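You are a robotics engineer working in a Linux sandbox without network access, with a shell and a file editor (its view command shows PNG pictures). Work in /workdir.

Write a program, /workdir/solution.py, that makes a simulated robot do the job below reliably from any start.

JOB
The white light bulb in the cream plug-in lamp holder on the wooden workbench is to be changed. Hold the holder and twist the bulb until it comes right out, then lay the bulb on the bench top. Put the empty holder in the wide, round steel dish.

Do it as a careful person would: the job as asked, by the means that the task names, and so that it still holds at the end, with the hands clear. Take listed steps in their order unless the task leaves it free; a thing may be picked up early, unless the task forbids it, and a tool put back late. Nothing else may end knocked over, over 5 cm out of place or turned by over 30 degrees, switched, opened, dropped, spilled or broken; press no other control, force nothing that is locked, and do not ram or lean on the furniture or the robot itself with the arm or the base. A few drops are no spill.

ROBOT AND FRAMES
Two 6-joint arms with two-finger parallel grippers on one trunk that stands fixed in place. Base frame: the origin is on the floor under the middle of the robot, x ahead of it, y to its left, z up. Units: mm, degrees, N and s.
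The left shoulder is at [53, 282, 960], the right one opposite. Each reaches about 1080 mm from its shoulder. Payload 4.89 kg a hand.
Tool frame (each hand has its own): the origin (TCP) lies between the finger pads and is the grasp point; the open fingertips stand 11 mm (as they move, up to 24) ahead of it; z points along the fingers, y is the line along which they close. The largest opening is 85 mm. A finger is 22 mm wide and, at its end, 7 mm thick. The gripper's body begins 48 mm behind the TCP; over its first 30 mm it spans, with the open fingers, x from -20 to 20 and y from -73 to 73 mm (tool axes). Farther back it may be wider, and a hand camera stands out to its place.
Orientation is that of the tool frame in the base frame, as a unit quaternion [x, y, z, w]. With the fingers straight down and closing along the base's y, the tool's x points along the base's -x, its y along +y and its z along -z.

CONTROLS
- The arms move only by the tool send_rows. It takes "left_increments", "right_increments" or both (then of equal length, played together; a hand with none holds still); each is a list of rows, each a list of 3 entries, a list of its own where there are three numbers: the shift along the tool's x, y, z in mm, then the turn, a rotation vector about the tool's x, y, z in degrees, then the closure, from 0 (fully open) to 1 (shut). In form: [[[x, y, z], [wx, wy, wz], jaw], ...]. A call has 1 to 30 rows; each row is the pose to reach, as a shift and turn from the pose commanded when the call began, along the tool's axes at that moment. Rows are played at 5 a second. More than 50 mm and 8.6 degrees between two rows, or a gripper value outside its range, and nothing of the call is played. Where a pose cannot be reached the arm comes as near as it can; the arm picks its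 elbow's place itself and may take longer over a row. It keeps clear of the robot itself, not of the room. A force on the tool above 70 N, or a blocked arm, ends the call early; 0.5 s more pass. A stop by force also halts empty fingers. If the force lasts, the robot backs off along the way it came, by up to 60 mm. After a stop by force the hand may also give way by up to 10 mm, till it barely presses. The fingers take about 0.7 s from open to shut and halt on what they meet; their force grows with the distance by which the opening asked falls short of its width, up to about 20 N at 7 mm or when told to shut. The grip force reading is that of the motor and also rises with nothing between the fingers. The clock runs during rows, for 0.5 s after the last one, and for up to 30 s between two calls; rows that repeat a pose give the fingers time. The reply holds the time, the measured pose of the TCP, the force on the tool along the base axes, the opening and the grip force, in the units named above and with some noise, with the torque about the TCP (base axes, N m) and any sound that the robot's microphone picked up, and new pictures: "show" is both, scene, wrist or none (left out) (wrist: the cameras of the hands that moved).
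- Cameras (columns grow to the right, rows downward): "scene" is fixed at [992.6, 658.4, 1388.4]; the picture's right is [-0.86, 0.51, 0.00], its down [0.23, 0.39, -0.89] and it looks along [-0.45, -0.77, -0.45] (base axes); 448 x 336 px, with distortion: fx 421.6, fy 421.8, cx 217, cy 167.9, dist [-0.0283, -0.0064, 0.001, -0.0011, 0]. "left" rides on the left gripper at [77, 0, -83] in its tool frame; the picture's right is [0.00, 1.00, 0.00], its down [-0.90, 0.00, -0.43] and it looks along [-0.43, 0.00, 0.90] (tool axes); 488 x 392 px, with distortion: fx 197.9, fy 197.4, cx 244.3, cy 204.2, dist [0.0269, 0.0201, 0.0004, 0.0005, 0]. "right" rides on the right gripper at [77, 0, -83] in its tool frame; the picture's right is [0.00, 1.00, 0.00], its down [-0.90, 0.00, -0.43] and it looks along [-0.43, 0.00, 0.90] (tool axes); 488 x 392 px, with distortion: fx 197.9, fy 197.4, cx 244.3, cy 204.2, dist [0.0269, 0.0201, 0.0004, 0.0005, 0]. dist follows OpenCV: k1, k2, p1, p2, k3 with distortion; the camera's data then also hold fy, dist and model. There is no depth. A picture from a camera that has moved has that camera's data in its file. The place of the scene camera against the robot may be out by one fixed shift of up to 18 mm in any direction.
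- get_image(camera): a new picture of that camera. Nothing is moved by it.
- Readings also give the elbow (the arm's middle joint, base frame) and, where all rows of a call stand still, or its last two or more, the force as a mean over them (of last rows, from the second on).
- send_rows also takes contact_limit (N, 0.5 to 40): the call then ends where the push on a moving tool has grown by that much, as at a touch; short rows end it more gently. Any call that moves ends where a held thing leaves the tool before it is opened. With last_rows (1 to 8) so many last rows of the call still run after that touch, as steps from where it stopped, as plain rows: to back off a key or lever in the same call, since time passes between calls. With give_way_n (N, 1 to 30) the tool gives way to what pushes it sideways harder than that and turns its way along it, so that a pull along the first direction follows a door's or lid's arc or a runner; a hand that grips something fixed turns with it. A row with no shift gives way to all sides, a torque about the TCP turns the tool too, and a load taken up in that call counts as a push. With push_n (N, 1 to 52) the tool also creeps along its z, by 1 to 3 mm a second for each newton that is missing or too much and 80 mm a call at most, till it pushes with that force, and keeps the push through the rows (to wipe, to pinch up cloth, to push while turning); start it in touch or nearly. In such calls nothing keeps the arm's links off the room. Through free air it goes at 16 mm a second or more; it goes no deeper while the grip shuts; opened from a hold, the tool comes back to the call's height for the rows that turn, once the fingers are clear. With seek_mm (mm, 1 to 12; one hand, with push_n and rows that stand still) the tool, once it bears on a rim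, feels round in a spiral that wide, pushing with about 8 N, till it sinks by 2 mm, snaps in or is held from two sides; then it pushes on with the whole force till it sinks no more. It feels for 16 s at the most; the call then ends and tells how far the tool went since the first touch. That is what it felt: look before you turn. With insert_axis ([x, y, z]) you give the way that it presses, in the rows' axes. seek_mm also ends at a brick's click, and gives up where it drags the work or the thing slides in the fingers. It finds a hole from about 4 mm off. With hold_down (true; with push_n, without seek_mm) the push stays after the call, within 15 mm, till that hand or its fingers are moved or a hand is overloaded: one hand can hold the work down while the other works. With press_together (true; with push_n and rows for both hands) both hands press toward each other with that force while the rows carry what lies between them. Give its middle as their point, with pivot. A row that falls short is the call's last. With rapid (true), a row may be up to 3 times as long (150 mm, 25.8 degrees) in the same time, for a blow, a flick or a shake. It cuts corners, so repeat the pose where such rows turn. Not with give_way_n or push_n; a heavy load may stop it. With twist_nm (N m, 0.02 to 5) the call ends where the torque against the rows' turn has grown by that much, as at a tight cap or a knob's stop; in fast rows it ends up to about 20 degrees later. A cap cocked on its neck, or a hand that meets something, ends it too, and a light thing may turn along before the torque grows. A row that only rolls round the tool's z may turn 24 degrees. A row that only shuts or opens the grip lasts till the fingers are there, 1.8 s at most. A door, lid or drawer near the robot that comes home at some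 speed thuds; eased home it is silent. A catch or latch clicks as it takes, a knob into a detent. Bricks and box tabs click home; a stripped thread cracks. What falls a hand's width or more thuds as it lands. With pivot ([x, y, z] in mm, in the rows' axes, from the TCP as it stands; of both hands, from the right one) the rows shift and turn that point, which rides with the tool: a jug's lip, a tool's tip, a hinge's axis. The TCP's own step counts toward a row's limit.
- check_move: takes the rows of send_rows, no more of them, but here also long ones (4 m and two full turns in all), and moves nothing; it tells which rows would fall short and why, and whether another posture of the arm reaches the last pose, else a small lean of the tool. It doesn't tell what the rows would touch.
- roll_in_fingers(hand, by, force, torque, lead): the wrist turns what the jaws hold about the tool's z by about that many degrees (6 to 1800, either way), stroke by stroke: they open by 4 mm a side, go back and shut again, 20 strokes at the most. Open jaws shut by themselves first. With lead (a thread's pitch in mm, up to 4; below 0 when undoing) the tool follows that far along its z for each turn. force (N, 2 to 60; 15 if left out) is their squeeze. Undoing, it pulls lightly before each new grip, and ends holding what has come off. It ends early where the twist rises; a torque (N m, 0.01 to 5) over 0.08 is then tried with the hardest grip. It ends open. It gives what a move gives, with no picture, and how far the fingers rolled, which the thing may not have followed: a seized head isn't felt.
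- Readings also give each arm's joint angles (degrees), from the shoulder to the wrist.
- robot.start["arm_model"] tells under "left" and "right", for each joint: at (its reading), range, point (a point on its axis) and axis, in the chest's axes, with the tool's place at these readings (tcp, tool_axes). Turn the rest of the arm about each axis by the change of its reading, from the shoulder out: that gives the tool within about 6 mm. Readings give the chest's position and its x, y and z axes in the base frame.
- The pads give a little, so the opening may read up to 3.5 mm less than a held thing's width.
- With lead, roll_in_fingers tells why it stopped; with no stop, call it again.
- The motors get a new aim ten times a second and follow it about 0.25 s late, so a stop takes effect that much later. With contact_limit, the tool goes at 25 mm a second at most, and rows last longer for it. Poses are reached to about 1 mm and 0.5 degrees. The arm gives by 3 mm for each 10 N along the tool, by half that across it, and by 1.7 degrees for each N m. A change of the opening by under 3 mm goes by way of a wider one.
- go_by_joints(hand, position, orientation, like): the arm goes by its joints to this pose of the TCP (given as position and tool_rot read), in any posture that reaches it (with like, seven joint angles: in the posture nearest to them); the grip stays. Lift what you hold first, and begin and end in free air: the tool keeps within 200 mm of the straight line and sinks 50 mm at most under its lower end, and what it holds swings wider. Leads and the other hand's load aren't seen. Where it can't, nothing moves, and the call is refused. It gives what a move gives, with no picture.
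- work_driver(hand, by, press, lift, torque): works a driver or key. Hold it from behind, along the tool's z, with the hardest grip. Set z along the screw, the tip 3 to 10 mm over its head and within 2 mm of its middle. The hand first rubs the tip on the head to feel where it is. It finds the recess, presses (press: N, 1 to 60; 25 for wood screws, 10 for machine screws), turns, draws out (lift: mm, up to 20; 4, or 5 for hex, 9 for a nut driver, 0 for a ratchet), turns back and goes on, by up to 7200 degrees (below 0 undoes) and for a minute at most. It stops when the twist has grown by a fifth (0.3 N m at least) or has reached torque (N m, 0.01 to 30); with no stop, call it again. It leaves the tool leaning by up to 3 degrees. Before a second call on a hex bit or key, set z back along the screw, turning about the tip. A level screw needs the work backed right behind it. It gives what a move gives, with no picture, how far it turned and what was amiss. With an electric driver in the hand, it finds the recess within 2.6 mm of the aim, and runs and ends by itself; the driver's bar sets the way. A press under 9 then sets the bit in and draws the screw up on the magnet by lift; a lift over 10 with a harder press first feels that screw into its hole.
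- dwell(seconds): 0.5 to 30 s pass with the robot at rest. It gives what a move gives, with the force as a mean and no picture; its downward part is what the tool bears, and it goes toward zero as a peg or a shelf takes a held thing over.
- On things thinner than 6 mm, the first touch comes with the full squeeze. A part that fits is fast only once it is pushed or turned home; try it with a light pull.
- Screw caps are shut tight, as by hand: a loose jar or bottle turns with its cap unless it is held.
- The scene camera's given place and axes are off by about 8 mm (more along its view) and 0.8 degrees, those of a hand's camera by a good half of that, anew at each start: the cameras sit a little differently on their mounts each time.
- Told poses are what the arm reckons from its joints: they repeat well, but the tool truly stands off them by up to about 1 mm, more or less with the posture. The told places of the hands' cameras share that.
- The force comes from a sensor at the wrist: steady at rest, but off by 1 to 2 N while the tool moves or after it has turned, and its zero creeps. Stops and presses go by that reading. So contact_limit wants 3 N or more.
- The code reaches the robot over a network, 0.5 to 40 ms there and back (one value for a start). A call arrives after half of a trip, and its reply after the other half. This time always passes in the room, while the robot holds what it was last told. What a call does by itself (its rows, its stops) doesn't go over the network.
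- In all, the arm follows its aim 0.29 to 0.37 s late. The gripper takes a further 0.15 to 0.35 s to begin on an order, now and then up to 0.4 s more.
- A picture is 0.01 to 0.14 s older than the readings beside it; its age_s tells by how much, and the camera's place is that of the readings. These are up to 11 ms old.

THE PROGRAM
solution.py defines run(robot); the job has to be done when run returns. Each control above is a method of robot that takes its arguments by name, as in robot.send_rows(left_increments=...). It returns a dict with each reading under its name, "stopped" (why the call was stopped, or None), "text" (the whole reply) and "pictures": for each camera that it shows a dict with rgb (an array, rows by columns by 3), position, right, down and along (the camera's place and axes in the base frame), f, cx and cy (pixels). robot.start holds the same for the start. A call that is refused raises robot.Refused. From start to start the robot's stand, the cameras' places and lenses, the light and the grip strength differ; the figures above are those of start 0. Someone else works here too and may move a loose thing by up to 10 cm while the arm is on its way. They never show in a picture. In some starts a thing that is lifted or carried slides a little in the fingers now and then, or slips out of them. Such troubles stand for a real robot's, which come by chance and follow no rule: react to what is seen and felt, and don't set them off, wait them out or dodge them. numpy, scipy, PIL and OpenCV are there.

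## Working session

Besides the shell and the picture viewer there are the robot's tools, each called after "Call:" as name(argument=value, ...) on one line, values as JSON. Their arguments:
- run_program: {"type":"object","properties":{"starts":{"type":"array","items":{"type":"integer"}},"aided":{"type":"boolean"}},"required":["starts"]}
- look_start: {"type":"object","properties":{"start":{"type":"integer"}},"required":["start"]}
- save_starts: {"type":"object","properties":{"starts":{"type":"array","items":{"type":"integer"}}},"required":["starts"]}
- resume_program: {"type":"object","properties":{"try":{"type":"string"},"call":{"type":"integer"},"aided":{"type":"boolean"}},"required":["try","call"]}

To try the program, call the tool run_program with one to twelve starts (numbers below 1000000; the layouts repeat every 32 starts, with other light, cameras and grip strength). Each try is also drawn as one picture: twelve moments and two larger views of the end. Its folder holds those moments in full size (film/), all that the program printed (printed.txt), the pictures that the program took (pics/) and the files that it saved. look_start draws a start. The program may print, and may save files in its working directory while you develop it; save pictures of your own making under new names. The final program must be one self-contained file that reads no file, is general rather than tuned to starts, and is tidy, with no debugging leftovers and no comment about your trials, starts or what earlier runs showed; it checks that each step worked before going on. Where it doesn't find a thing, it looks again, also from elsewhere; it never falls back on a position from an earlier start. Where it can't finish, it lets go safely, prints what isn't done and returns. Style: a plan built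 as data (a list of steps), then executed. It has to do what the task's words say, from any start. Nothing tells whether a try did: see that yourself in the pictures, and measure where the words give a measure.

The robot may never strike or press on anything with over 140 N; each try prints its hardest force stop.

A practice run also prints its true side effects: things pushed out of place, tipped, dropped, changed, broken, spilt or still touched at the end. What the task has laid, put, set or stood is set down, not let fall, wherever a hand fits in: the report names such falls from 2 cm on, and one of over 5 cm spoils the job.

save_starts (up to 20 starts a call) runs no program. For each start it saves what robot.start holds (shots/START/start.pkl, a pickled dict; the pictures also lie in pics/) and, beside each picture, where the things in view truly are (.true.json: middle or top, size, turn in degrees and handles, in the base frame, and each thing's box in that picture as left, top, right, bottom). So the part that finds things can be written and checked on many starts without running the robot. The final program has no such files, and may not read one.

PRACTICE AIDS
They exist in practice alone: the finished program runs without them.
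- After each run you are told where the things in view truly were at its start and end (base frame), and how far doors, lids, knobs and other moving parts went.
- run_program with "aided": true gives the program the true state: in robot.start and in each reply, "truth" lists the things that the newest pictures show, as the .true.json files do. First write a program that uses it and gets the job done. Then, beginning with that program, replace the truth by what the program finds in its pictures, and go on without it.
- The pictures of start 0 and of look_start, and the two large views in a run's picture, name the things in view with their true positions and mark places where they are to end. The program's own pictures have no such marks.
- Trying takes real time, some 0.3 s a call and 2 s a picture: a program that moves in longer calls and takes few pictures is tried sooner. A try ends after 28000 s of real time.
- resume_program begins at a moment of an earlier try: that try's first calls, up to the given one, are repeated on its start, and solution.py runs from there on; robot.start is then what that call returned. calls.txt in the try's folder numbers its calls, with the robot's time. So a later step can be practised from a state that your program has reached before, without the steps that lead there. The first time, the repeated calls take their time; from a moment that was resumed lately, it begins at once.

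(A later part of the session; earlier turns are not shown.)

Call:
run_program(starts=[0,1,2,4,5,6], aided=true)

```text
start 0: the program ran to its end; ended at 1167 s after 479 calls; force stops 0; side effects: bulb on the floor; picture: runs/015_start0/film.png
truly, at the start (base frame, mm): plug-in lamp holder middle [873.0, 133.0, 901.0], turned 56.0 degrees; steel parts dish middle [830.0, -200.0, 901.0], turned 0.0 degrees; order card middle [743.0, -350.0, 880.0], turned -96.0 degrees; pencil middle [723.0, 30.0, 884.0], turned -82.0 degrees
truly, at the end (base frame, mm): plug-in lamp holder middle [913.0, 249.0, 898.0], turned 74.0 degrees; steel parts dish middle [830.0, -200.0, 901.0], turned 0.0 degrees; order card middle [743.0, -350.0, 880.0], turned -96.0 degrees; sanding block middle [798.0, 510.0, 895.0], turned -20.0 degrees; order card middle [768.0, -510.0, 880.0], turned -86.0 degrees; rubber stamp middle [898.0, -510.0, 919.0], turned -85.0 degrees; ink pad middle [898.0, -380.0, 888.0], turned 0.0 degrees; bare pine moulding middle [913.0, 350.0, 888.0], turned 90.0 degrees
truly, parts that move: right finishing bench drawer slides from 0 (shut) to 385 (open) mm: 0 at the start, 0 to 0 on the way, 0 at the end; glass cleaner trigger turns from 0 (shut) to 20 (open) degrees: -0 at the start, -0 to -0 on the way, -0 at the end; parcel scale tare button slides from 0 (shut) to 2 (open) mm: -0 at the start, -0 to -0 on the way, -0 at the end; vice jaw slides from 0 (shut) to 80 (open) mm: -0 at the start, -0 to -0 on the way, -0 at the end; vice screw bar turns from 0 (shut) to 200 (open) degrees: -0 at the start, -0 to -0 on the way, -0 at the end
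take the lamp by its holder: the lamp is gone from the left hand
inject drop b
lay the bulb on the bench top: the bulb is gone from the right hand
lay the bulb on the bench top: the bulb is nowhere to be seen
twist the bulb right out: the lamp sat badly in the left hand and has been set down
take the lamp by its holder: there is no free way for the right hand
take the lamp by its holder: the lamp is nowhere to be seen
take the lamp by its holder: neither hand reaches the lamp
take the lamp by its holder: the lamp is nowhere to be seen
take the lamp by its holder: the lamp is nowhere to be seen
take the lamp by its holder: the lamp is nowhere to be seen
take the lamp by its holder: the lamp is nowhere to be seen
take the lamp by its holder: the lamp is nowhere to be seen
Not done: take the lamp by its holder; twist the bulb right out; lay the bulb on the bench top; put the holder in the dish.

start 1: the program ran to its end; ended at 1964 s after 848 calls; force stops 0; side effects: lamp holder on the floor; bulb on the floor; picture: runs/015_start1/film.png
truly, at the start (base frame, mm): plug-in lamp holder middle [973.0, 133.0, 901.0], turned 56.0 degrees; steel parts dish middle [930.0, -200.0, 901.0], turned 0.0 degrees; pencil middle [823.0, 30.0, 884.0], turned -82.0 degrees
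truly, at the end (base frame, mm): plug-in lamp holder middle [433.0, 111.0, 18.0], turned -135.0 degrees; steel parts dish middle [930.0, -200.0, 901.0], turned 0.0 degrees; order card middle [843.0, -350.0, 880.0], turned -96.0 degrees; order card middle [868.0, -510.0, 880.0], turned -86.0 degrees; sanding block middle [898.0, 510.0, 895.0], turned -20.0 degrees; ink pad middle [998.0, -380.0, 888.0], turned 0.0 degrees; rubber stamp middle [998.0, -510.0, 919.0], turned -85.0 degrees; bare pine moulding middle [1013.0, 350.0, 888.0], turned 90.0 degrees; vice jaw middle [783.0, 770.0, 950.0], slid to -0.0 (shut 0.0, open 80.0)
truly, parts that move: vice jaw slides from 0 (shut) to 80 (open) mm: -0 at the start, -0 to -0 on the way, -0 at the end; vice screw bar turns from 0 (shut) to 200 (open) degrees: -0 at the start, -0 to -0 on the way, -0 at the end; parcel scale tare button slides from 0 (shut) to 2 (open) mm: -0 at the start, -0 to -0 on the way, -0 at the end; glass cleaner trigger turns from 0 (shut) to 20 (open) degrees: -0 at the start, -0 to -0 on the way, -0 at the end
inject drop b
lay the bulb on the bench top: the bulb is gone from the right hand
lay the bulb on the bench top: the bulb is nowhere to be seen
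lay the bulb on the bench top: the bulb is nowhere to be seen
lay the bulb on the bench top: the bulb is nowhere to be seen
lay the bulb on the bench top: the bulb is nowhere to be seen
lay the bulb on the bench top: the holder is gone from the left hand
lay the bulb on the bench top: the bulb is nowhere to be seen
lay the bulb on the bench top: the bulb is nowhere to be seen
lay the bulb on the bench top: the bulb is nowhere to be seen
lay the bulb on the bench top: the bulb is nowhere to be seen
lay the bulb on the bench top: the bulb is nowhere to be seen
lay the bulb on the bench top: the bulb is nowhere to be seen
Not done: lay the bulb on the bench top; put the holder in the dish.

start 2: the program ran to its end; ended at 545 s after 217 calls; force stops 0; side effects: none; picture: runs/015_start2/film.png
truly, at the start (base frame, mm): plug-in lamp holder middle [923.0, 133.0, 901.0], turned 56.0 degrees; steel parts dish middle [880.0, -200.0, 901.0], turned 0.0 degrees; order card middle [793.0, -350.0, 880.0], turned -96.0 degrees
truly, at the end (base frame, mm): plug-in lamp holder middle [895.0, 429.0, 898.0], turned -44.0 degrees; steel parts dish middle [880.0, -200.0, 901.0], turned 0.0 degrees; order card middle [793.0, -350.0, 880.0], turned -96.0 degrees; order card middle [818.0, -510.0, 880.0], turned -86.0 degrees; sanding block middle [849.0, 509.0, 895.0], turned -21.0 degrees; light bulb middle [824.0, 238.0, 905.0], turned 140.0 degrees; ink pad middle [948.0, -380.0, 888.0], turned 0.0 degrees; rubber stamp middle [948.0, -510.0, 919.0], turned -85.0 degrees; bare pine moulding middle [963.0, 350.0, 888.0], turned 90.0 degrees
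truly, parts that move: parcel scale tare button slides from 0 (shut) to 2 (open) mm: -0 at the start, -0 to -0 on the way, -0 at the end; glass cleaner trigger turns from 0 (shut) to 20 (open) degrees: -0 at the start, -0 to -0 on the way, -0 at the end; vice jaw slides from 0 (shut) to 80 (open) mm: -0 at the start, -0 to -0 on the way, -0 at the end; vice screw bar turns from 0 (shut) to 200 (open) degrees: -0 at the start, -0 to -0 on the way, -0 at the end
take the lamp by its holder: the lamp is gone from the left hand
recover: the left hand was stopped: stopped in row 1 (left hand): the held thing left the tool; the commanded pose is now the measured one
twist the bulb right out: the lamp is gone from the left hand
inject drop h
lay the bulb on the bench top: the holder is gone from the left hand
put the holder in the dish: the left hand met something on its way to the holder
put the holder in the dish: the left hand met something on its way to the holder
put the holder in the dish: the left hand met something on its way to the holder
put the holder in the dish: the left hand met something on its way to the holder
put the holder in the dish: the left hand met something on its way to the holder
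put the holder in the dish: the left hand met something on its way to the holder
put the holder in the dish: the left hand met something on its way to the holder
put the holder in the dish: the left hand met something on its way to the holder
put the holder in the dish: the left hand met something on its way to the holder
Not done: put the holder in the dish.

start 4: the program ran to its end; ended at 1740 s after 779 calls; force stops 0; side effects: none; picture: runs/015_start4/film.png
truly, at the start (base frame, mm): plug-in lamp holder middle [973.0, 133.0, 901.0], turned 56.0 degrees; steel parts dish middle [930.0, -200.0, 901.0], turned 0.0 degrees
truly, at the end (base frame, mm): plug-in lamp holder middle [883.0, 203.0, 898.0], turned 108.0 degrees; steel parts dish middle [930.0, -200.0, 901.0], turned 0.0 degrees; light bulb middle [858.0, 292.0, 905.0], turned 110.0 degrees; order card middle [843.0, -350.0, 880.0], turned -96.0 degrees; order card middle [868.0, -510.0, 880.0], turned -86.0 degrees; sanding block middle [898.0, 510.0, 895.0], turned -20.0 degrees; ink pad middle [998.0, -380.0, 888.0], turned 0.0 degrees; rubber stamp middle [998.0, -510.0, 919.0], turned -85.0 degrees; bare pine moulding middle [1013.0, 350.0, 888.0], turned 90.0 degrees
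truly, parts that move: vice jaw slides from 0 (shut) to 80 (open) mm: -0 at the start, -0 to -0 on the way, -0 at the end; vice screw bar turns from 0 (shut) to 200 (open) degrees: -0 at the start, -0 to -0 on the way, -0 at the end; parcel scale tare button slides from 0 (shut) to 2 (open) mm: -0 at the start, -0 to -0 on the way, -0 at the end; glass cleaner trigger turns from 0 (shut) to 20 (open) degrees: -0 at the start, -0 to -0 on the way, -0 at the end
inject drop l
inject drop h
put the holder in the dish: the holder is gone from the right hand
put the holder in the dish: the holder is nowhere to be seen
put the holder in the dish: the holder is nowhere to be seen
put the holder in the dish: the holder is nowhere to be seen
put the holder in the dish: the holder has shifted
put the holder in the dish: the holder is not where it was seen
put the holder in the dish: the holder is nowhere to be seen
put the holder in the dish: no hand reaches the holder
put the holder in the dish: the holder is nowhere to be seen
put the holder in the dish: the holder is nowhere to be seen
put the holder in the dish: the holder is nowhere to be seen
put the holder in the dish: the holder is not where it was seen
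Not done: put the holder in the dish.

start 5: the program ran to its end; ended at 1403 s after 626 calls; force stops 0; side effects: none; picture: runs/015_start5/film.png
truly, at the start (base frame, mm): plug-in lamp holder middle [923.0, 133.0, 901.0], turned 56.0 degrees; steel parts dish middle [880.0, -200.0, 901.0], turned 0.0 degrees; order card middle [793.0, -350.0, 880.0], turned -96.0 degrees
truly, at the end (base frame, mm): plug-in lamp holder middle [884.0, 235.0, 921.0], turned -119.0 degrees; steel parts dish middle [880.0, -200.0, 901.0], turned 0.0 degrees; light bulb middle [783.0, 290.0, 905.0], turned -115.0 degrees; order card middle [793.0, -350.0, 880.0], turned -96.0 degrees; order card middle [818.0, -510.0, 880.0], turned -86.0 degrees; sanding block middle [848.0, 510.0, 895.0], turned -20.0 degrees; ink pad middle [948.0, -380.0, 888.0], turned 0.0 degrees; rubber stamp middle [948.0, -510.0, 919.0], turned -85.0 degrees; bare pine moulding middle [963.0, 350.0, 888.0], turned 90.0 degrees; vice jaw middle [733.0, 770.0, 950.0], slid to -0.0 (shut 0.0, open 80.0)
truly, parts that move: parcel scale tare button slides from 0 (shut) to 2 (open) mm: -0 at the start, -0 to -0 on the way, -0 at the end; vice jaw slides from 0 (shut) to 80 (open) mm: -0 at the start, -0 to -0 on the way, -0 at the end; vice screw bar turns from 0 (shut) to 200 (open) degrees: -0 at the start, -0 to -0 on the way, -0 at the end; glass cleaner trigger turns from 0 (shut) to 20 (open) degrees: -0 at the start, -0 to -0 on the way, -0 at the end
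inject drop l
twist the bulb right out: the lamp is gone from the left hand
take the lamp by its holder: the lamp is nowhere to be seen
take the lamp by its holder: the lamp is nowhere to be seen
take the lamp by its holder: the lamp is nowhere to be seen
take the lamp by its holder: the lamp is nowhere to be seen
take the lamp by its holder: the lamp is nowhere to be seen
take the lamp by its holder: the lamp is nowhere to be seen
take the lamp by its holder: the lamp is nowhere to be seen
take the lamp by its holder: the lamp is nowhere to be seen
take the lamp by its holder: the lamp is nowhere to be seen
take the lamp by its holder: the lamp is nowhere to be seen
take the lamp by its holder: the lamp is nowhere to be seen
Not done: take the lamp by its holder; twist the bulb right out; lay the bulb on the bench top; put the holder in the dish.

start 6: the program ran to its end; ended at 347 s after 128 calls; force stops 0; side effects: pencil was pushed out of place; picture: runs/015_start6/film.png
truly, at the start (base frame, mm): plug-in lamp holder middle [873.0, 133.0, 901.0], turned 56.0 degrees; steel parts dish middle [830.0, -200.0, 901.0], turned 0.0 degrees; pencil middle [723.0, 30.0, 884.0], turned -82.0 degrees; order card middle [743.0, -350.0, 880.0], turned -96.0 degrees; sanding block middle [798.0, 510.0, 895.0], turned -20.0 degrees; light bulb middle [874.0, 60.0, 918.0], turned 56.0 degrees; bare pine moulding middle [913.0, 350.0, 888.0], turned 90.0 degrees
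truly, at the end (base frame, mm): plug-in lamp holder middle [832.0, -200.0, 912.0], turned 83.0 degrees; steel parts dish middle [830.0, -200.0, 901.0], turned 0.0 degrees; order card middle [743.0, -350.0, 880.0], turned -96.0 degrees; sanding block middle [798.0, 510.0, 895.0], turned -20.0 degrees; order card middle [768.0, -510.0, 880.0], turned -86.0 degrees; light bulb middle [792.0, 222.0, 905.0], turned -113.0 degrees; rubber stamp middle [898.0, -510.0, 919.0], turned -85.0 degrees; ink pad middle [898.0, -380.0, 888.0], turned 0.0 degrees; bare pine moulding middle [913.0, 350.0, 888.0], turned 90.0 degrees; vice jaw middle [683.0, 770.0, 950.0], slid to -0.0 (shut 0.0, open 80.0)
truly, parts that move: right finishing bench drawer slides from 0 (shut) to 385 (open) mm: 0 at the start, 0 to 0 on the way, 0 at the end; glass cleaner trigger turns from 0 (shut) to 20 (open) degrees: -0 at the start, -0 to -0 on the way, -0 at the end; parcel scale tare button slides from 0 (shut) to 2 (open) mm: -0 at the start, -0 to -0 on the way, -0 at the end; vice jaw slides from 0 (shut) to 80 (open) mm: -0 at the start, -0 to -0 on the way, -0 at the end; vice screw bar turns from 0 (shut) to 200 (open) degrees: -0 at the start, -0 to -0 on the way, -0 at the end
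inject drop b
lay the bulb on the bench top: the bulb is gone from the right hand
lay the bulb on the bench top: the bulb has shifted
inject drop h
put the holder in the dish: the holder is gone from the left hand
Done: the bulb lies on the bench top and the empty holder is in the dish.
```

```bash
cd /workdir; ls; ls src dev; wc -l src/*; cat dev/build.sh
```

```text
dev
pics
runs
shots
solution.py
src
start0
dev:
base.py
build.sh
cam.py
e1.py
e2.py
e3.py
e4.py
e5.py
ed.py
fits.sh
held_set.py
hook.py
inject.py
inject_body.py
k1.py
keys.py
kin.py
lib.py
lm.py
m.png
m1.png
mont.py
p1.py
p2.py
scen.py
sh.sh
sheet.py
sheet0.png
sheet1.png
sheet2.png
sheet3.png
src_v2
t1.py
t10.py
t11.py
t2.py
t3.py
t4.py
t5.py
t6.py
t7.py
t8.py
t9.py
v1.py
v2.py
v3.py
v4.py
v5.py
v6.py
v7.py
v8.py
v9.py
z.png
z.py

src:
a_geometry.py
b_robot_model.py
c_things.py
d_vision.py
e_bench.py
f_rig.py
g_job.py
  110 src/a_geometry.py
  105 src/b_robot_model.py
   89 src/c_things.py
  239 src/d_vision.py
  150 src/e_bench.py
  183 src/f_rig.py
  588 src/g_job.py
 1464 total
#!/bin/bash
# build.sh [dev [extra]]
cd /workdir; cat src/*.py > solution.py
if [ "$1" = dev ]; then cat dev/hook.py >> solution.py; [ -n "$2" ] && cat "$2" >> solution.py; fi
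python3 -c "import ast;ast.parse(open('solution.py').read())"; wc -l solution.py
```

```bash
cd /workdir; cat src/g_job.py
```

```text
# ---------------------------------------------------------------- choosing poses

def presenting(held, origin, axis, roll):
    """Tool poses that hold a thing at these places, from above but rolled about its axis."""
    axes = frame(axis, apply(turn(axis, roll), -UP)) @ frame(held.axis, np.array([0.0, 0.0, 1.0])).T
    return origin - apply(axes, held.origin), axes


def width_at(shape, s):
    return 2 * float(shape.radius(s))


def ready_opening(shape, s):
    """How far to open for a grip at this place on a shape's axis."""
    return min(width_at(shape, s) + (25 if shape is BULB else 20), FULL_OPENING)


def plan_view(rig, hands, point, distance, azimuth):
    """A hand and pose for looking down on a point, which then shows clear of the fingers."""
    aside, dip = grid(range(-60, 61, 15), (100, 90, 80, 70, 60))
    axes = pointing(azimuth + aside, dip)
    position = point - apply(axes, CAMERA_AT + distance * heading(180, 78))
    cost = 0.3 * np.abs(aside) + np.abs(dip - 92)
    options = [(total.min(), hand, total.argmin()) for hand in hands
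               for total in [cost + rig.hindrance(hand, position, axes, rig.tool(hand), height=60.0, apart=30.0)
                             - 0.05 * SIDE[hand] * point[1]]]
    total, hand, i = min(options, default=(np.inf, None, None))
    return (hand, position[i], axes[i]) if np.isfinite(total) else None


def plan_grasp(rig, hand, thing):
    """The pose from which a hand best picks a thing up, or None."""
    shape = thing.shape
    azimuth, dip, side, depth = grid(range(0, 360, 12), (89, 85, *range(81, 29, -4)), (-1, 1), (0, 4, 7, 10, 13, 16))
    along = heading(azimuth, -dip)
    axes = frame(along, col(side) * (UP if shape is BULB else thing.axis))
    position = thing.at(shape.grip) - along * col(depth)
    cost = 1.5 * depth + 0.05 * degrees_apart(pointing(0, 90), axes)
    if shape is BULB:
        cost += 0.4 * (90 - dip)
    elif abs(thing.axis[2]) > 0.7:      # a standing holder is taken aslant, so that it can be laid flat
        cost += 0.8 * np.abs(dip - 50) + 25 * (side < 0)
    else:
        lean = np.degrees(np.arcsin(along @ thing.axis))
        cost += 0.5 * np.abs(slope_of(axes[..., 1])) + 0.4 * np.abs(lean - (3 if shape is LAMP else 12)) \
            + 25 * (side < 0) + unless((lean > -8) & (lean < 35))
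    ready, shut = hand_balls(ready_opening(shape, shape.grip)), hand_balls(width_at(shape, shape.grip))
    height = 2.5 + max(thing.underside() - rig.bench.height, 0)

    def surcharge(rows):
        p, a = position[rows], axes[rows]
        return (rig.hindrance(hand, p, a, np.vstack([ready, shut]), height, ignore=shape) / 4
                + rig.hindrance(hand, p - along[rows] * 110, a, ready, height=5.0, ignore=shape)
                + rig.hindrance(hand, p + UP * 40, a, shut, height, ignore=shape)
                + unless(gap(place_balls(ready, p, a), thing.balls()) > 3))

    i = cheapest(cost, surcharge)
    return None if i is None else (position[i], axes[i])


def facing_globe(lamp):
    """The tool pose that takes the globe along the lamp's axis, camera uppermost."""
    return lamp.at(GLOBE_AT), frame(-lamp.axis, UP)


def plan_twisting(rig, hand):
    """A pose that holds the lamp low over bare wood, with room for the other hand to roll; or None."""
    bench, held, turner = rig.bench, rig.held[hand], OTHER[hand]
    x, y, z, swing, slope, roll = grid(range(640, 1041, 25), range(-350, 351, 25), (70, 80, 95, 115),
                                       (0, 12, 24, 36), (26, 30, 34, 38, 44), (0, 20, 40))
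    lamp = Thing(LAMP, np.column_stack([x, y, bench.height + z]), heading(-SIDE[hand] * (90 + swing), slope))
    position, axes = presenting(held, lamp.origin, lamp.axis, SIDE[hand] * roll)
    globe, facing = facing_globe(lamp)
    sagged = facing_globe(Thing(LAMP, lamp.origin - 5 * UP, heading(-SIDE[hand] * (90 + swing), slope - 5)))
    cost = 0.5 * (globe[:, 2] - bench.height) + 0.1 * np.abs(roll - 20) + 0.03 * norm(position - rig.pose(hand)[0]) \
        - 0.3 * np.minimum(bench.room(globe), 70) - 0.3 * np.minimum(bench.inward(globe), 110) \
        + unless(bench.inward(globe) > 50) + unless(rig.arms[turner].solve(globe, facing)[1] > 5)

    def surcharge(rows):
        holding = rig.bodies(hand, position[rows], axes[rows], rig.tool(hand, loaded=False))
        return (rig.hindrance(hand, position[rows], axes[rows], rig.tool(hand))
                + rig.hindrance(turner, globe[rows], facing[rows], ROLLING_HAND, partner=holding, apart=12.0)
                + rig.hindrance(turner, sagged[0][rows], sagged[1][rows], ROLLING_HAND, 25.0, holding, apart=4.0) / 4
                + rig.hindrance(turner, lamp.at(GLOBE_AT + 60)[rows], facing[rows], hand_balls(85), partner=holding))

    i = cheapest(cost, surcharge)
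    return None if i is None else (position[i], axes[i])


def free_end(held):
    """Where another hand can take a holder that one hand has."""
    return COLLAR_AT if norm(held.at(COLLAR_AT)) > norm(held.at(PLUG_AT)) else PLUG_AT


def taking(holder, grip, roll):
    """The tool pose that takes a holder at its free end, leaning away from the hand that has it."""
    square = unit(flat(apply(turn(holder.axis, roll), -UP), holder.axis))
    along = unit(square + holder.axis * np.tan(np.radians(-25 if grip == COLLAR_AT else 25)))
    return holder.at(grip) - along * 6, frame(along, holder.axis)


def plan_hand_over(rig, hand):
    """The pose in which a hand offers the holder, and the roll at which the other takes it; or None."""
    bench, held, taker = rig.bench, rig.held[hand], OTHER[hand]
    grip = free_end(held)
    x, y, z, swing, roll, spread = grid(range(640, 1001, 25), range(-200, 201, 25), (65, 75, 90, 110, 135),
                                        (-20, 0, 20), (30, 45, 60), (90, 105))
    holder = Thing(HOLDER, np.column_stack([x, y, bench.height + z]), heading(180 + swing))
    position, axes = presenting(held, holder.origin, holder.axis, SIDE[hand] * roll)
    other_roll = SIDE[hand] * (roll - spread)
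    goal, facing = taking(holder, grip, other_roll)
    ready = hand_balls(ready_opening(HOLDER, grip))
    cost = 0.5 * z + 0.2 * (np.abs(swing) + np.abs(roll - 45) + spread) + 0.03 * norm(position - rig.pose(hand)[0]) \
        - 0.3 * np.minimum(bench.room(holder.middle()), 70) - 0.3 * np.minimum(bench.inward(holder.middle()), 120) \
        + unless(bench.inward(holder.middle()) > 50)

    def surcharge(rows):
        p, a, g, f = position[rows], axes[rows], goal[rows], facing[rows]
        giving = rig.bodies(hand, p, a, hand_balls(rig.opening(hand) + 22))
        return (rig.hindrance(hand, p, a, rig.tool(hand))
                + rig.hindrance(hand, p - a[..., 2] * 60, a, ready, partner=rig.bodies(taker, g, f, ready), apart=4.0)
                + rig.hindrance(taker, g, f, ready, partner=giving, apart=4.0)
                + rig.hindrance(taker, g - f[..., 2] * 70, f, ready, partner=giving))

    i = cheapest(cost, surcharge)
    return None if i is None else (position[i], axes[i], other_roll[i])


def plan_set_down(rig, hand, dish=None):
    """The pose in which a hand's thing rests in the dish or, without one, on bare wood; or None."""
    bench, held = rig.bench, rig.held[hand]
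    shape, floor = held.shape, bench.height + (DISH_FLOOR if dish else 0)
    azimuth, dip = grid(range(-180, 180, 10), range(20, 161, 5))
    axes = pointing(azimuth, dip)
    turned = held.carried(np.zeros(3), axes)
    if shape is BULB:       # the globe turns between the pads once the cap has touched
        tilt, lowest = slope_of(turned.axis) - shape.rests[0][1], turned.middle()[:, 2] - GLOBE_RADIUS
        usable = (tilt > -25) & (tilt < 30)
    else:
        tilt = np.min([np.abs(slope_of(turned.axis) - slope) for _, slope in shape.rests], 0)
        lowest, usable = turned.underside(), tilt < 14
    if dish:
        spots = dish.origin[:2] + np.column_stack(grid((-8, 0, 8), (-8, 0, 8)))
    else:
        spots = bench.PLACES[::4, ::4][bench.distance[::4, ::4] > 40]
    spot, k = (index.astype(int) for index in grid(range(len(spots)), np.flatnonzero(usable)))
    position = np.column_stack([spots[spot] - turned.middle()[k, :2], floor - lowest[k]])
    axes, laid = axes[k], held.carried(position, axes[k])
    cost = 0.6 * np.abs(tilt[k]) + 0.05 * degrees_apart(rig.pose(hand)[1], axes)
    if dish:
        cost += 0.6 * norm(spots[spot] - dish.origin[:2])
    else:
        room = np.min([bench.room(laid.at(s)) - r for s, r in shape.profile], 0)
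        cost += 0.03 * norm(position - rig.pose(hand)[0]) - 0.6 * np.minimum(room, 45) + unless(room > 8)
    open_hand = hand_balls(min(rig.opening(hand) + 18, FULL_OPENING))

    def surcharge(rows):
        p, a = position[rows], axes[rows]
        return (rig.hindrance(hand, p, a, open_hand, height=floor - bench.height + 1, ignore=DISH if dish else None)
                + rig.hindrance(hand, p + UP * 60, a, rig.tool(hand), height=5.0)
                + (unless(gap(place_balls(open_hand, p, a), dish.balls()) > 3) if dish else 0))

    i = cheapest(cost, surcharge)
    return None if i is None else (position[i], axes[i])


def plan_into_dish(rig, hand):
    return plan_set_down(rig, hand, rig.lying[DISH])


def lies_in(holder, dish):
    return norm(flat(holder.middle() - dish.origin)) < DISH_RADIUS - 30 \
        and holder.underside() < dish.origin[2] + DISH_FLOOR + 8


# ---------------------------------------------------------------- doing the job

class Job(Rig):
    """The skills that the plan is made of. Each checks its result and raises Trouble if it fails."""

    FITS_LYING, FITS_HELD = 0.46, 0.33      # the least match of edges alone for a thing seen from close by
    SURVEYS = (((850, 70), (890, 300)), ((760, 160), (980, 160)), ((820, 480), (960, 420)))     # x, and y outward

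    def __init__(self, robot):
        super().__init__(robot)
        self.hints = {}         # shape: where the survey seemed to show it
        self.ruled_out = []     # what was taken for a thing, but did not bear a closer look
        self.bulb_out = self.bulb_laid = self.holder_in_dish = self.hands_clear = False

    # looking

    def overview(self, hand, places, azimuth=0.0):
        """Pictures from high above these places, with the poses and openings they were taken at."""
        shots = []
        level = self.bench.height if self.bench else self.chest[2] - 80
        for x, y in places:
            view = plan_view(self, [hand], np.array([x, SIDE[hand] * y, level]), 370.0, azimuth)
            if view:
                self.travel(*view)
                shots.append((self.look(hand), *self.pose(hand), self.opening(hand)))
        return shots

    def survey(self):
        """Calibrate the hand cameras, measure the bench and note where lamp and dish seem to be."""
        pairs = []
        for hand in HANDS:
            self.camera_shift[hand] = np.zeros(3)
            shots = self.overview(hand, self.SURVEYS[0])
            if len(shots) < 2:
                raise Trouble(f"the {hand} hand cannot look over the bench")
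            self.camera_shift[hand] = camera_shift(shots)
            for view, _, axes, _ in shots:
                view.position += axes @ self.camera_shift[hand]
            pairs.append([shot[0] for shot in shots])
        self.bench = Bench(pairs)
        for shape in (LAMP, DISH):
            self.hints[shape] = search(shape, sum(pairs, []), self.bench)
        for dish in self.hints[DISH][:1]:
            if dish.match > DISH.sure:
                self.lying[DISH] = dish

    def close_look(self, point):
        """Pictures of a place from near by and from two sides, by a free hand if one gets there."""
        views, point = [], np.array([*point[:2], self.bench.height + 20])
        for hands in ([hand for hand in HANDS if hand not in self.held], list(self.held)):
            for azimuth in (-35, 35):
                view = plan_view(self, hands, point, 240.0, azimuth)
                if view:
                    self.travel(*view)
                    views.append(self.look(view[0]))
            if views:
                break
        return views

    def places_to_look(self, shape):
        """Where a thing was last, what the survey hinted at, and then what new overviews suggest."""
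        if shape in self.last_seen:
            yield self.last_seen[shape]
        yield from (thing.middle() for thing in self.hints.pop(shape, [])[:3])
        for places in self.SURVEYS:
            for hand in sorted(HANDS, key=lambda each: each in self.held):
                views = [shot[0] for shot in self.overview(hand, places)]
                self.make_way(hand)
                for thing in search(shape, views, self.bench)[:2] if views else ():
                    if thing.match > shape.sure - 0.15:
                        yield thing.middle()

    def could_be(self, thing):
        """Whether a find is neither ruled out nor a part of something else."""
        others = [other.balls() for shape, other in self.lying.items() if shape not in (thing.shape, DISH)]
        return all(gap(thing.balls(), balls) > -10 for balls in others) \
            and all(other.shape is not thing.shape or other.shift_from(thing) > 8 for other in self.ruled_out)

    def find(self, shape):
        self.lying.pop(shape, None)
        for hand in list(self.held):
            self.make_way(hand)
        for place in self.places_to_look(shape):
            views = self.close_look(place)
            for thing in search(shape, views, self.bench, place) if views else ():
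                if thing.match > shape.sure and self.could_be(thing):
                    self.lying[shape], self.last_seen[shape] = thing, thing.middle()
                    return thing
        self.ruled_out.clear()
        raise Trouble(f"the {shape.name} is nowhere to be seen")

    def still_there(self, thing, hand):
        """A fresh, close measure of a thing that should be lying where it was seen."""
        view = self.look(hand)
        seen = max((refine(thing, [view], mm, mm, resting_on(self.bench.height)) for mm in (2.5, 5.0)),
                   key=lambda fit: fit.match)
        if seen.match < self.FITS_LYING:
            self.ruled_out.append(self.lying.pop(thing.shape))
            raise Trouble(f"the {thing.shape.name} is not where it was seen")
        self.lying[thing.shape], self.last_seen[thing.shape] = seen, seen.middle()
        return seen

    def measure_load(self, hand, cameras):
        """See how a thing sits in a hand now, as it may slide there. Tells how far it has shifted."""
        views = [self.look(camera, at_load_of=hand) for camera in cameras]
        before, pose = self.load(hand), self.pose(hand)
        seen = in_fingers(before, views, *pose, self.opening(hand))
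        if seen.match < self.FITS_HELD:
            self.take_anew(hand)
        self.held[hand] = seen.seen_from(*pose)
        return seen.shift_from(before)

    # handling

    def make_way(self, hand):
        """Take a hand to its own side: high up if it is empty, else low and still over the bench."""
        position, axes = self.pose(hand)
        if hand not in self.held:
            self.closure[hand] = 0.0
            return self.travel(hand, np.array([680.0, SIDE[hand] * 400.0, self.bench.height + 300]), pointing(0, 90))
        x, y, z = grid(range(-90, 91, 30), range(200, 426, 25), range(60, 161, 10))
        goals = np.column_stack([position[0] + x, SIDE[hand] * y, self.bench.height + z])
        cost = 0.5 * z - 0.2 * y + 0.1 * np.abs(x) - 0.3 * np.minimum(self.bench.inward(goals), 120)
        i = cheapest(cost, lambda rows: self.hindrance(hand, goals[rows], np.tile(axes, (len(rows), 1, 1)), self.tool(hand)))
        if i is not None:
            self.travel(hand, goals[i], axes)

    def close_on(self, hand, thing, grip, position, axes):
        """Go the last stretch to a grip and shut the fingers. On a miss, open and draw back."""
        if self.feel(hand, position, axes) and norm(self.pose(hand)[0] - position) > 6:
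            self.back_off(hand, 40)
            raise Trouble(f"the {hand} hand met something on its way to the {thing.shape.name}")
        if not -6 < self.set_fingers(hand, 0) - width_at(thing.shape, grip) < 9:
            self.set_fingers(hand, ready_opening(thing.shape, grip))
            self.back_off(hand, 40)
            raise Trouble(f"the {hand} hand did not get hold of the {thing.shape.name}")

    def pick_up(self, thing, hands):
        """Pick a thing up with the first of these hands that reaches it. Tells whether one did."""
        shape = thing.shape
        for hand in hands:
            if OTHER[hand] not in self.held:
                self.make_way(OTHER[hand])
            grasp = plan_grasp(self, hand, thing)
            if grasp:
                break
        else:
            return False
        self.closure[hand] = 1 - ready_opening(shape, shape.grip) / FULL_OPENING
        position, axes = grasp
        for distance in (110, 45):
            if distance > 100:
                self.travel(hand, position - axes[:, 2] * distance, axes)
            elif self.feel(hand, position - axes[:, 2] * distance, axes):
                raise Trouble(f"the {hand} hand met something over the {shape.name}")
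            seen = self.still_there(thing, hand)
            if seen.shift_from(thing) > 12:
                raise Trouble(f"the {shape.name} has shifted")
            position = position + seen.at(shape.grip) - thing.at(shape.grip)
            axes = axes if shape is BULB else frame(axes[:, 2], seen.axis * np.sign(seen.axis @ axes[:, 0]))
            thing = seen
        self.close_on(hand, thing, shape.grip, position, axes)
        self.take_hold(hand, thing)
        self.follow(hand, *self.leg(hand, self.pose(hand), (self.pose(hand)[0] + UP * 36, self.pose(hand)[1]), 9.0))
        self.measure_load(hand, [hand])
        return True

    def lower(self, hand, position):
        """Lower a held thing till it is borne. Tells how far above the expected pose that was."""
        thing = self.load(hand)
        if thing.shape is not BULB:
            if not self.feel(hand, position + UP * 30):
                self.feel(hand, position - UP * 25, force=4.0, step=2.5)
            return self.pose(hand)[0][2] - position[2]
        # A bulb lands on its cap, and its globe then comes down in an arc round that.
        way = UP - 0.4 * flat(thing.axis)
        self.feel(hand, position + way * 30)
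        self.feel(hand, position - way * 10, force=4.0, step=2.5)
        for _ in range(3):
            here = self.pose(hand)[0]
            if here[2] > position[2] + 4:
                self.feel(hand, here - (UP + 0.6 * unit(flat(thing.axis))) * (here[2] - position[2] + 3),
                          force=8.0, step=2.5)
        return self.pose(hand)[0][2] - position[2]

    def release(self, hand):
        thing = self.let_go(hand)
        self.lying[thing.shape] = thing
        self.set_fingers(hand, self.opening(hand) + 18)
        position, axes = self.pose(hand)
        self.feel(hand, position + unit(UP - axes[:, 2]) * 55, force=8.0)

    def sink(self, hand):
        """Go straight down till the hand, or what is in it, is borne."""
        self.feel(hand, np.array([*self.pose(hand)[0][:2], self.bench.height + 15]), force=4.0, step=3.0)

    def put_aside(self, hand):
        """Set down whatever a hand holds, on bare wood if there is some in reach, else where it is."""
        pose = plan_set_down(self, hand)
        if pose:
            self.travel(hand, pose[0] + UP * 60, pose[1])
        self.sink(hand)
        self.release(hand)

    def take_anew(self, hand):
        """Set down a thing that sits badly in the fingers; the plan will pick it up again."""
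        name = self.held[hand].shape.name
        if OTHER[hand] not in self.held:
            self.get_free(OTHER[hand])
        self.put_aside(hand)
        raise Trouble(f"the {name} sat badly in the {hand} hand and has been set down")

    def bring(self, hand, plan, above=0.0):
        """Carry a thing to where a plan wants it, planning again as long as it slides on the way."""
        for _ in range(4):
            pose = plan(self, hand) or self.take_anew(hand)
            self.travel(hand, pose[0] + UP * above, pose[1])
            if self.measure_load(hand, [hand]) < 9:
                break
        return pose

    def get_free(self, hand):
        """Take away a hand that should be empty, first setting down anything that it may still pinch."""
        if self.closure[hand] == 1 and self.opening(hand) > 8:
            if OTHER[hand] not in self.held or norm(self.pose(hand)[0] - self.pose(OTHER[hand])[0]) > 150:
                self.sink(hand)
            self.set_fingers(hand, self.opening(hand) + 22)
        position, axes = self.pose(hand)
        if position[2] < self.bench.height + 180 \
                and self.arms[hand].solve((position - axes[:, 2] * 50)[None], axes[None])[1] > 0:
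            self.back_off(hand, 50)
        self.make_way(hand)

    def hand_over(self, giver):
        """Pass the holder to the other hand."""
        taker = OTHER[giver]
        self.make_way(taker)
        roll = self.bring(giver, plan_hand_over)[2]
        grip = free_end(self.held[giver])
        position, axes = taking(self.load(giver), grip, roll)
        self.closure[taker] = 1 - ready_opening(HOLDER, grip) / FULL_OPENING
        self.travel(taker, position - axes[:, 2] * 70, axes)
        if self.measure_load(giver, HANDS) > 15:
            raise Trouble("the holder has slid while the other hand came")
        holder = self.load(giver)
        self.close_on(taker, holder, grip, *taking(holder, grip, roll))
        self.let_go(giver)
        self.take_hold(taker, holder)
        self.set_fingers(giver, self.opening(giver) + 22)
        self.back_off(giver, 60)
        self.make_way(giver)

    # the steps of the plan

    def take_lamp(self):
        lamp = self.find(LAMP)
        if not self.pick_up(lamp, sorted(HANDS, key=lambda hand: -SIDE[hand] * lamp.at(PLUG_AT)[1])):
            raise Trouble("neither hand reaches the lamp")

    def twist_bulb_out(self):
        keeper = self.hand_with(LAMP)
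        turner = OTHER[keeper]
        self.make_way(turner)
        self.bring(keeper, plan_twisting)
        position, axes = facing_globe(self.load(keeper))
        self.travel(turner, position - axes[:, 2] * 60, axes)
        slid = self.measure_load(keeper, HANDS)
        lamp = self.load(keeper)
        position, axes = facing_globe(lamp)
        if slid > 15 or np.isinf(self.hindrance(turner, position[None], axes[None], ROLLING_HAND, 20.0,
                                                self.body(keeper, loaded=False)[None], apart=0.0)):
            raise Trouble("the lamp has slid while the other hand came")
        self.close_on(turner, lamp, GLOBE_AT, position, axes)
        for _ in range(3):
            if "come off" in self.call("roll_in_fingers", hand=turner, by=-1080, force=20, lead=-THREAD_PITCH)["text"]:
                break
        self.last_seen[BULB] = lamp.at(GLOBE_AT)
        if self.set_fingers(turner, 0) < GLOBE_RADIUS or self.back_off(turner, 28) \
                or self.opening(turner) < GLOBE_RADIUS:
            raise Trouble("the bulb did not come away with the hand")
        position, axes = self.pose(turner)
        self.take_hold(turner, Thing(BULB, position + axes[:, 2] * GLOBE_AT, -axes[:, 2]))
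        self.bulb_out, self.held[keeper].shape = True, HOLDER
        self.measure_load(keeper, HANDS)

    def fetch(self, thing, hands):
        """Pick up a loose part, freeing the other hand for it if need be."""
        if self.pick_up(thing, [hand for hand in hands if hand not in self.held]):
            return
        busy = self.hand_with(HOLDER)
        if busy:
            self.hand_over(busy)
            self.make_way(OTHER[busy])
        if not (busy and self.pick_up(thing, [busy])):
            self.ruled_out.append(thing)
            raise Trouble(f"no hand reaches the {thing.shape.name}")

    def lay_bulb(self):
        if not self.hand_with(BULB):
            self.fetch(self.find(BULB), HANDS)
        hand = self.hand_with(BULB)
        self.make_way(OTHER[hand])
        pose = self.bring(hand, plan_set_down, above=60.0)
        if self.lower(hand, pose[0]) > 8:
            self.bench.mark_taken(self.load(hand).middle())
            raise Trouble("the bulb met something above the bench top")
        self.release(hand)
        bulb = self.find(BULB)
        if bulb.middle()[2] > self.bench.height + GLOBE_RADIUS + 9 or slope_of(bulb.axis) < -10:
            raise Trouble("the bulb is not lying flat on the bench top")
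        self.bench.mark_taken(bulb.middle())
        self.bulb_laid = True

    def put_holder_in_dish(self):
        if DISH not in self.lying:
            self.find(DISH)
        if not self.hand_with(HOLDER):
            holder = self.find(HOLDER)
            self.holder_in_dish = lies_in(holder, self.lying[DISH])
            if self.holder_in_dish:
                return
            self.fetch(holder, sorted(HANDS, key=lambda hand: -SIDE[hand] * self.lying[DISH].origin[1]))
        hand = self.hand_with(HOLDER)
        if plan_into_dish(self, hand) is None and SIDE[hand] * self.lying[DISH].origin[1] < 0:
            self.hand_over(hand)
            hand = OTHER[hand]
        for _ in range(3):
            pose, aimed_at = self.bring(hand, plan_into_dish, above=60.0), self.lying[DISH]
            if self.still_there(aimed_at, hand).shift_from(aimed_at) < 5:
                break
        if not -20 < self.lower(hand, pose[0]) < 15:
            self.feel(hand, pose[0] + UP * 60, force=10.0)
            del self.lying[DISH]
            raise Trouble("the holder did not come down on the floor of the dish")
        self.release(hand)
        views = self.close_look(self.lying[DISH].origin)
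        dish = refine(self.lying[DISH], views, 4.0, 2.0, resting_on(self.bench.height))
        self.holder_in_dish = dish.match > self.FITS_LYING and any(
            holder.match > self.FITS_LYING and lies_in(holder, dish)
            for holder in search(HOLDER, views, self.bench, dish.origin, 45.0))
        if not self.holder_in_dish:
            del self.lying[DISH]
            raise Trouble("the holder is not seen in the dish")

    def withdraw(self):
        for hand in HANDS:
            if hand in self.held:
                self.put_aside(hand)
            self.make_way(hand)
        self.hands_clear = True

    def recover(self):
        """After trouble: let things settle, free the empty hands, see whether the bulb is in the holder."""
        self.call("dwell", seconds=2.0)
        for hand in HANDS:
            if hand not in self.held and self.bench:
                self.get_free(hand)
        keeper = self.hand_with(LAMP) or self.hand_with(HOLDER)
        if keeper and not (self.bulb_laid or self.hand_with(BULB)):
            holder = self.load(keeper)
            bulb = refine(Thing(BULB, holder.at(3), holder.axis), [self.look(keeper, at_load_of=keeper)], 4.0, 3.0,
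                          lambda rows: 0.002 * norm(flat(rows.origin - holder.origin, holder.axis)) ** 2)
            self.bulb_out = bulb.match < self.FITS_HELD
            self.held[keeper].shape = HOLDER if self.bulb_out else LAMP


# ---------------------------------------------------------------- the plan

@dataclass(frozen=True)
class Step:
    goal: str
    act: Callable[[Job], None]
    done: Callable[[Job], bool]


PLAN = [
    Step("look over the bench", Job.survey, lambda job: job.bench is not None),
    Step("take the lamp by its holder", Job.take_lamp, lambda job: job.bulb_out or bool(job.hand_with(LAMP))),
    Step("twist the bulb right out", Job.twist_bulb_out, lambda job: job.bulb_out),
    Step("lay the bulb on the bench top", Job.lay_bulb, lambda job: job.bulb_laid),
    Step("put the holder in the dish", Job.put_holder_in_dish, lambda job: job.holder_in_dish),
    Step("take the hands clear", Job.withdraw, lambda job: job.hands_clear),
]
MOST_TROUBLES = 12


def attempt(goal, act, job):
    """Do one thing; tells whether it went without trouble."""
    try:
        act(job)
        return True
    except Trouble as trouble:
        print(f"{goal}: {trouble}")
        return False


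def run(robot):
    """Always do the first step that is not done, so that a lost thing sends the job back to it."""
    job, troubles = Job(robot), 0
    while troubles < MOST_TROUBLES:
        step = next((step for step in PLAN if not step.done(job)), None)
        if step is None:
            print("Done: the bulb lies on the bench top and the empty holder is in the dish.")
            return
        if not attempt(step.goal, step.act, job):
            troubles += 1
            for _ in range(2):
                if attempt("recover", Job.recover, job):
                    break
    for _ in range(3):
        if job.bench and not job.hands_clear:
            attempt("let go safely", Job.withdraw, job)
    print("Not done: " + "; ".join(step.goal for step in PLAN if not step.done(job)) + ".")
```

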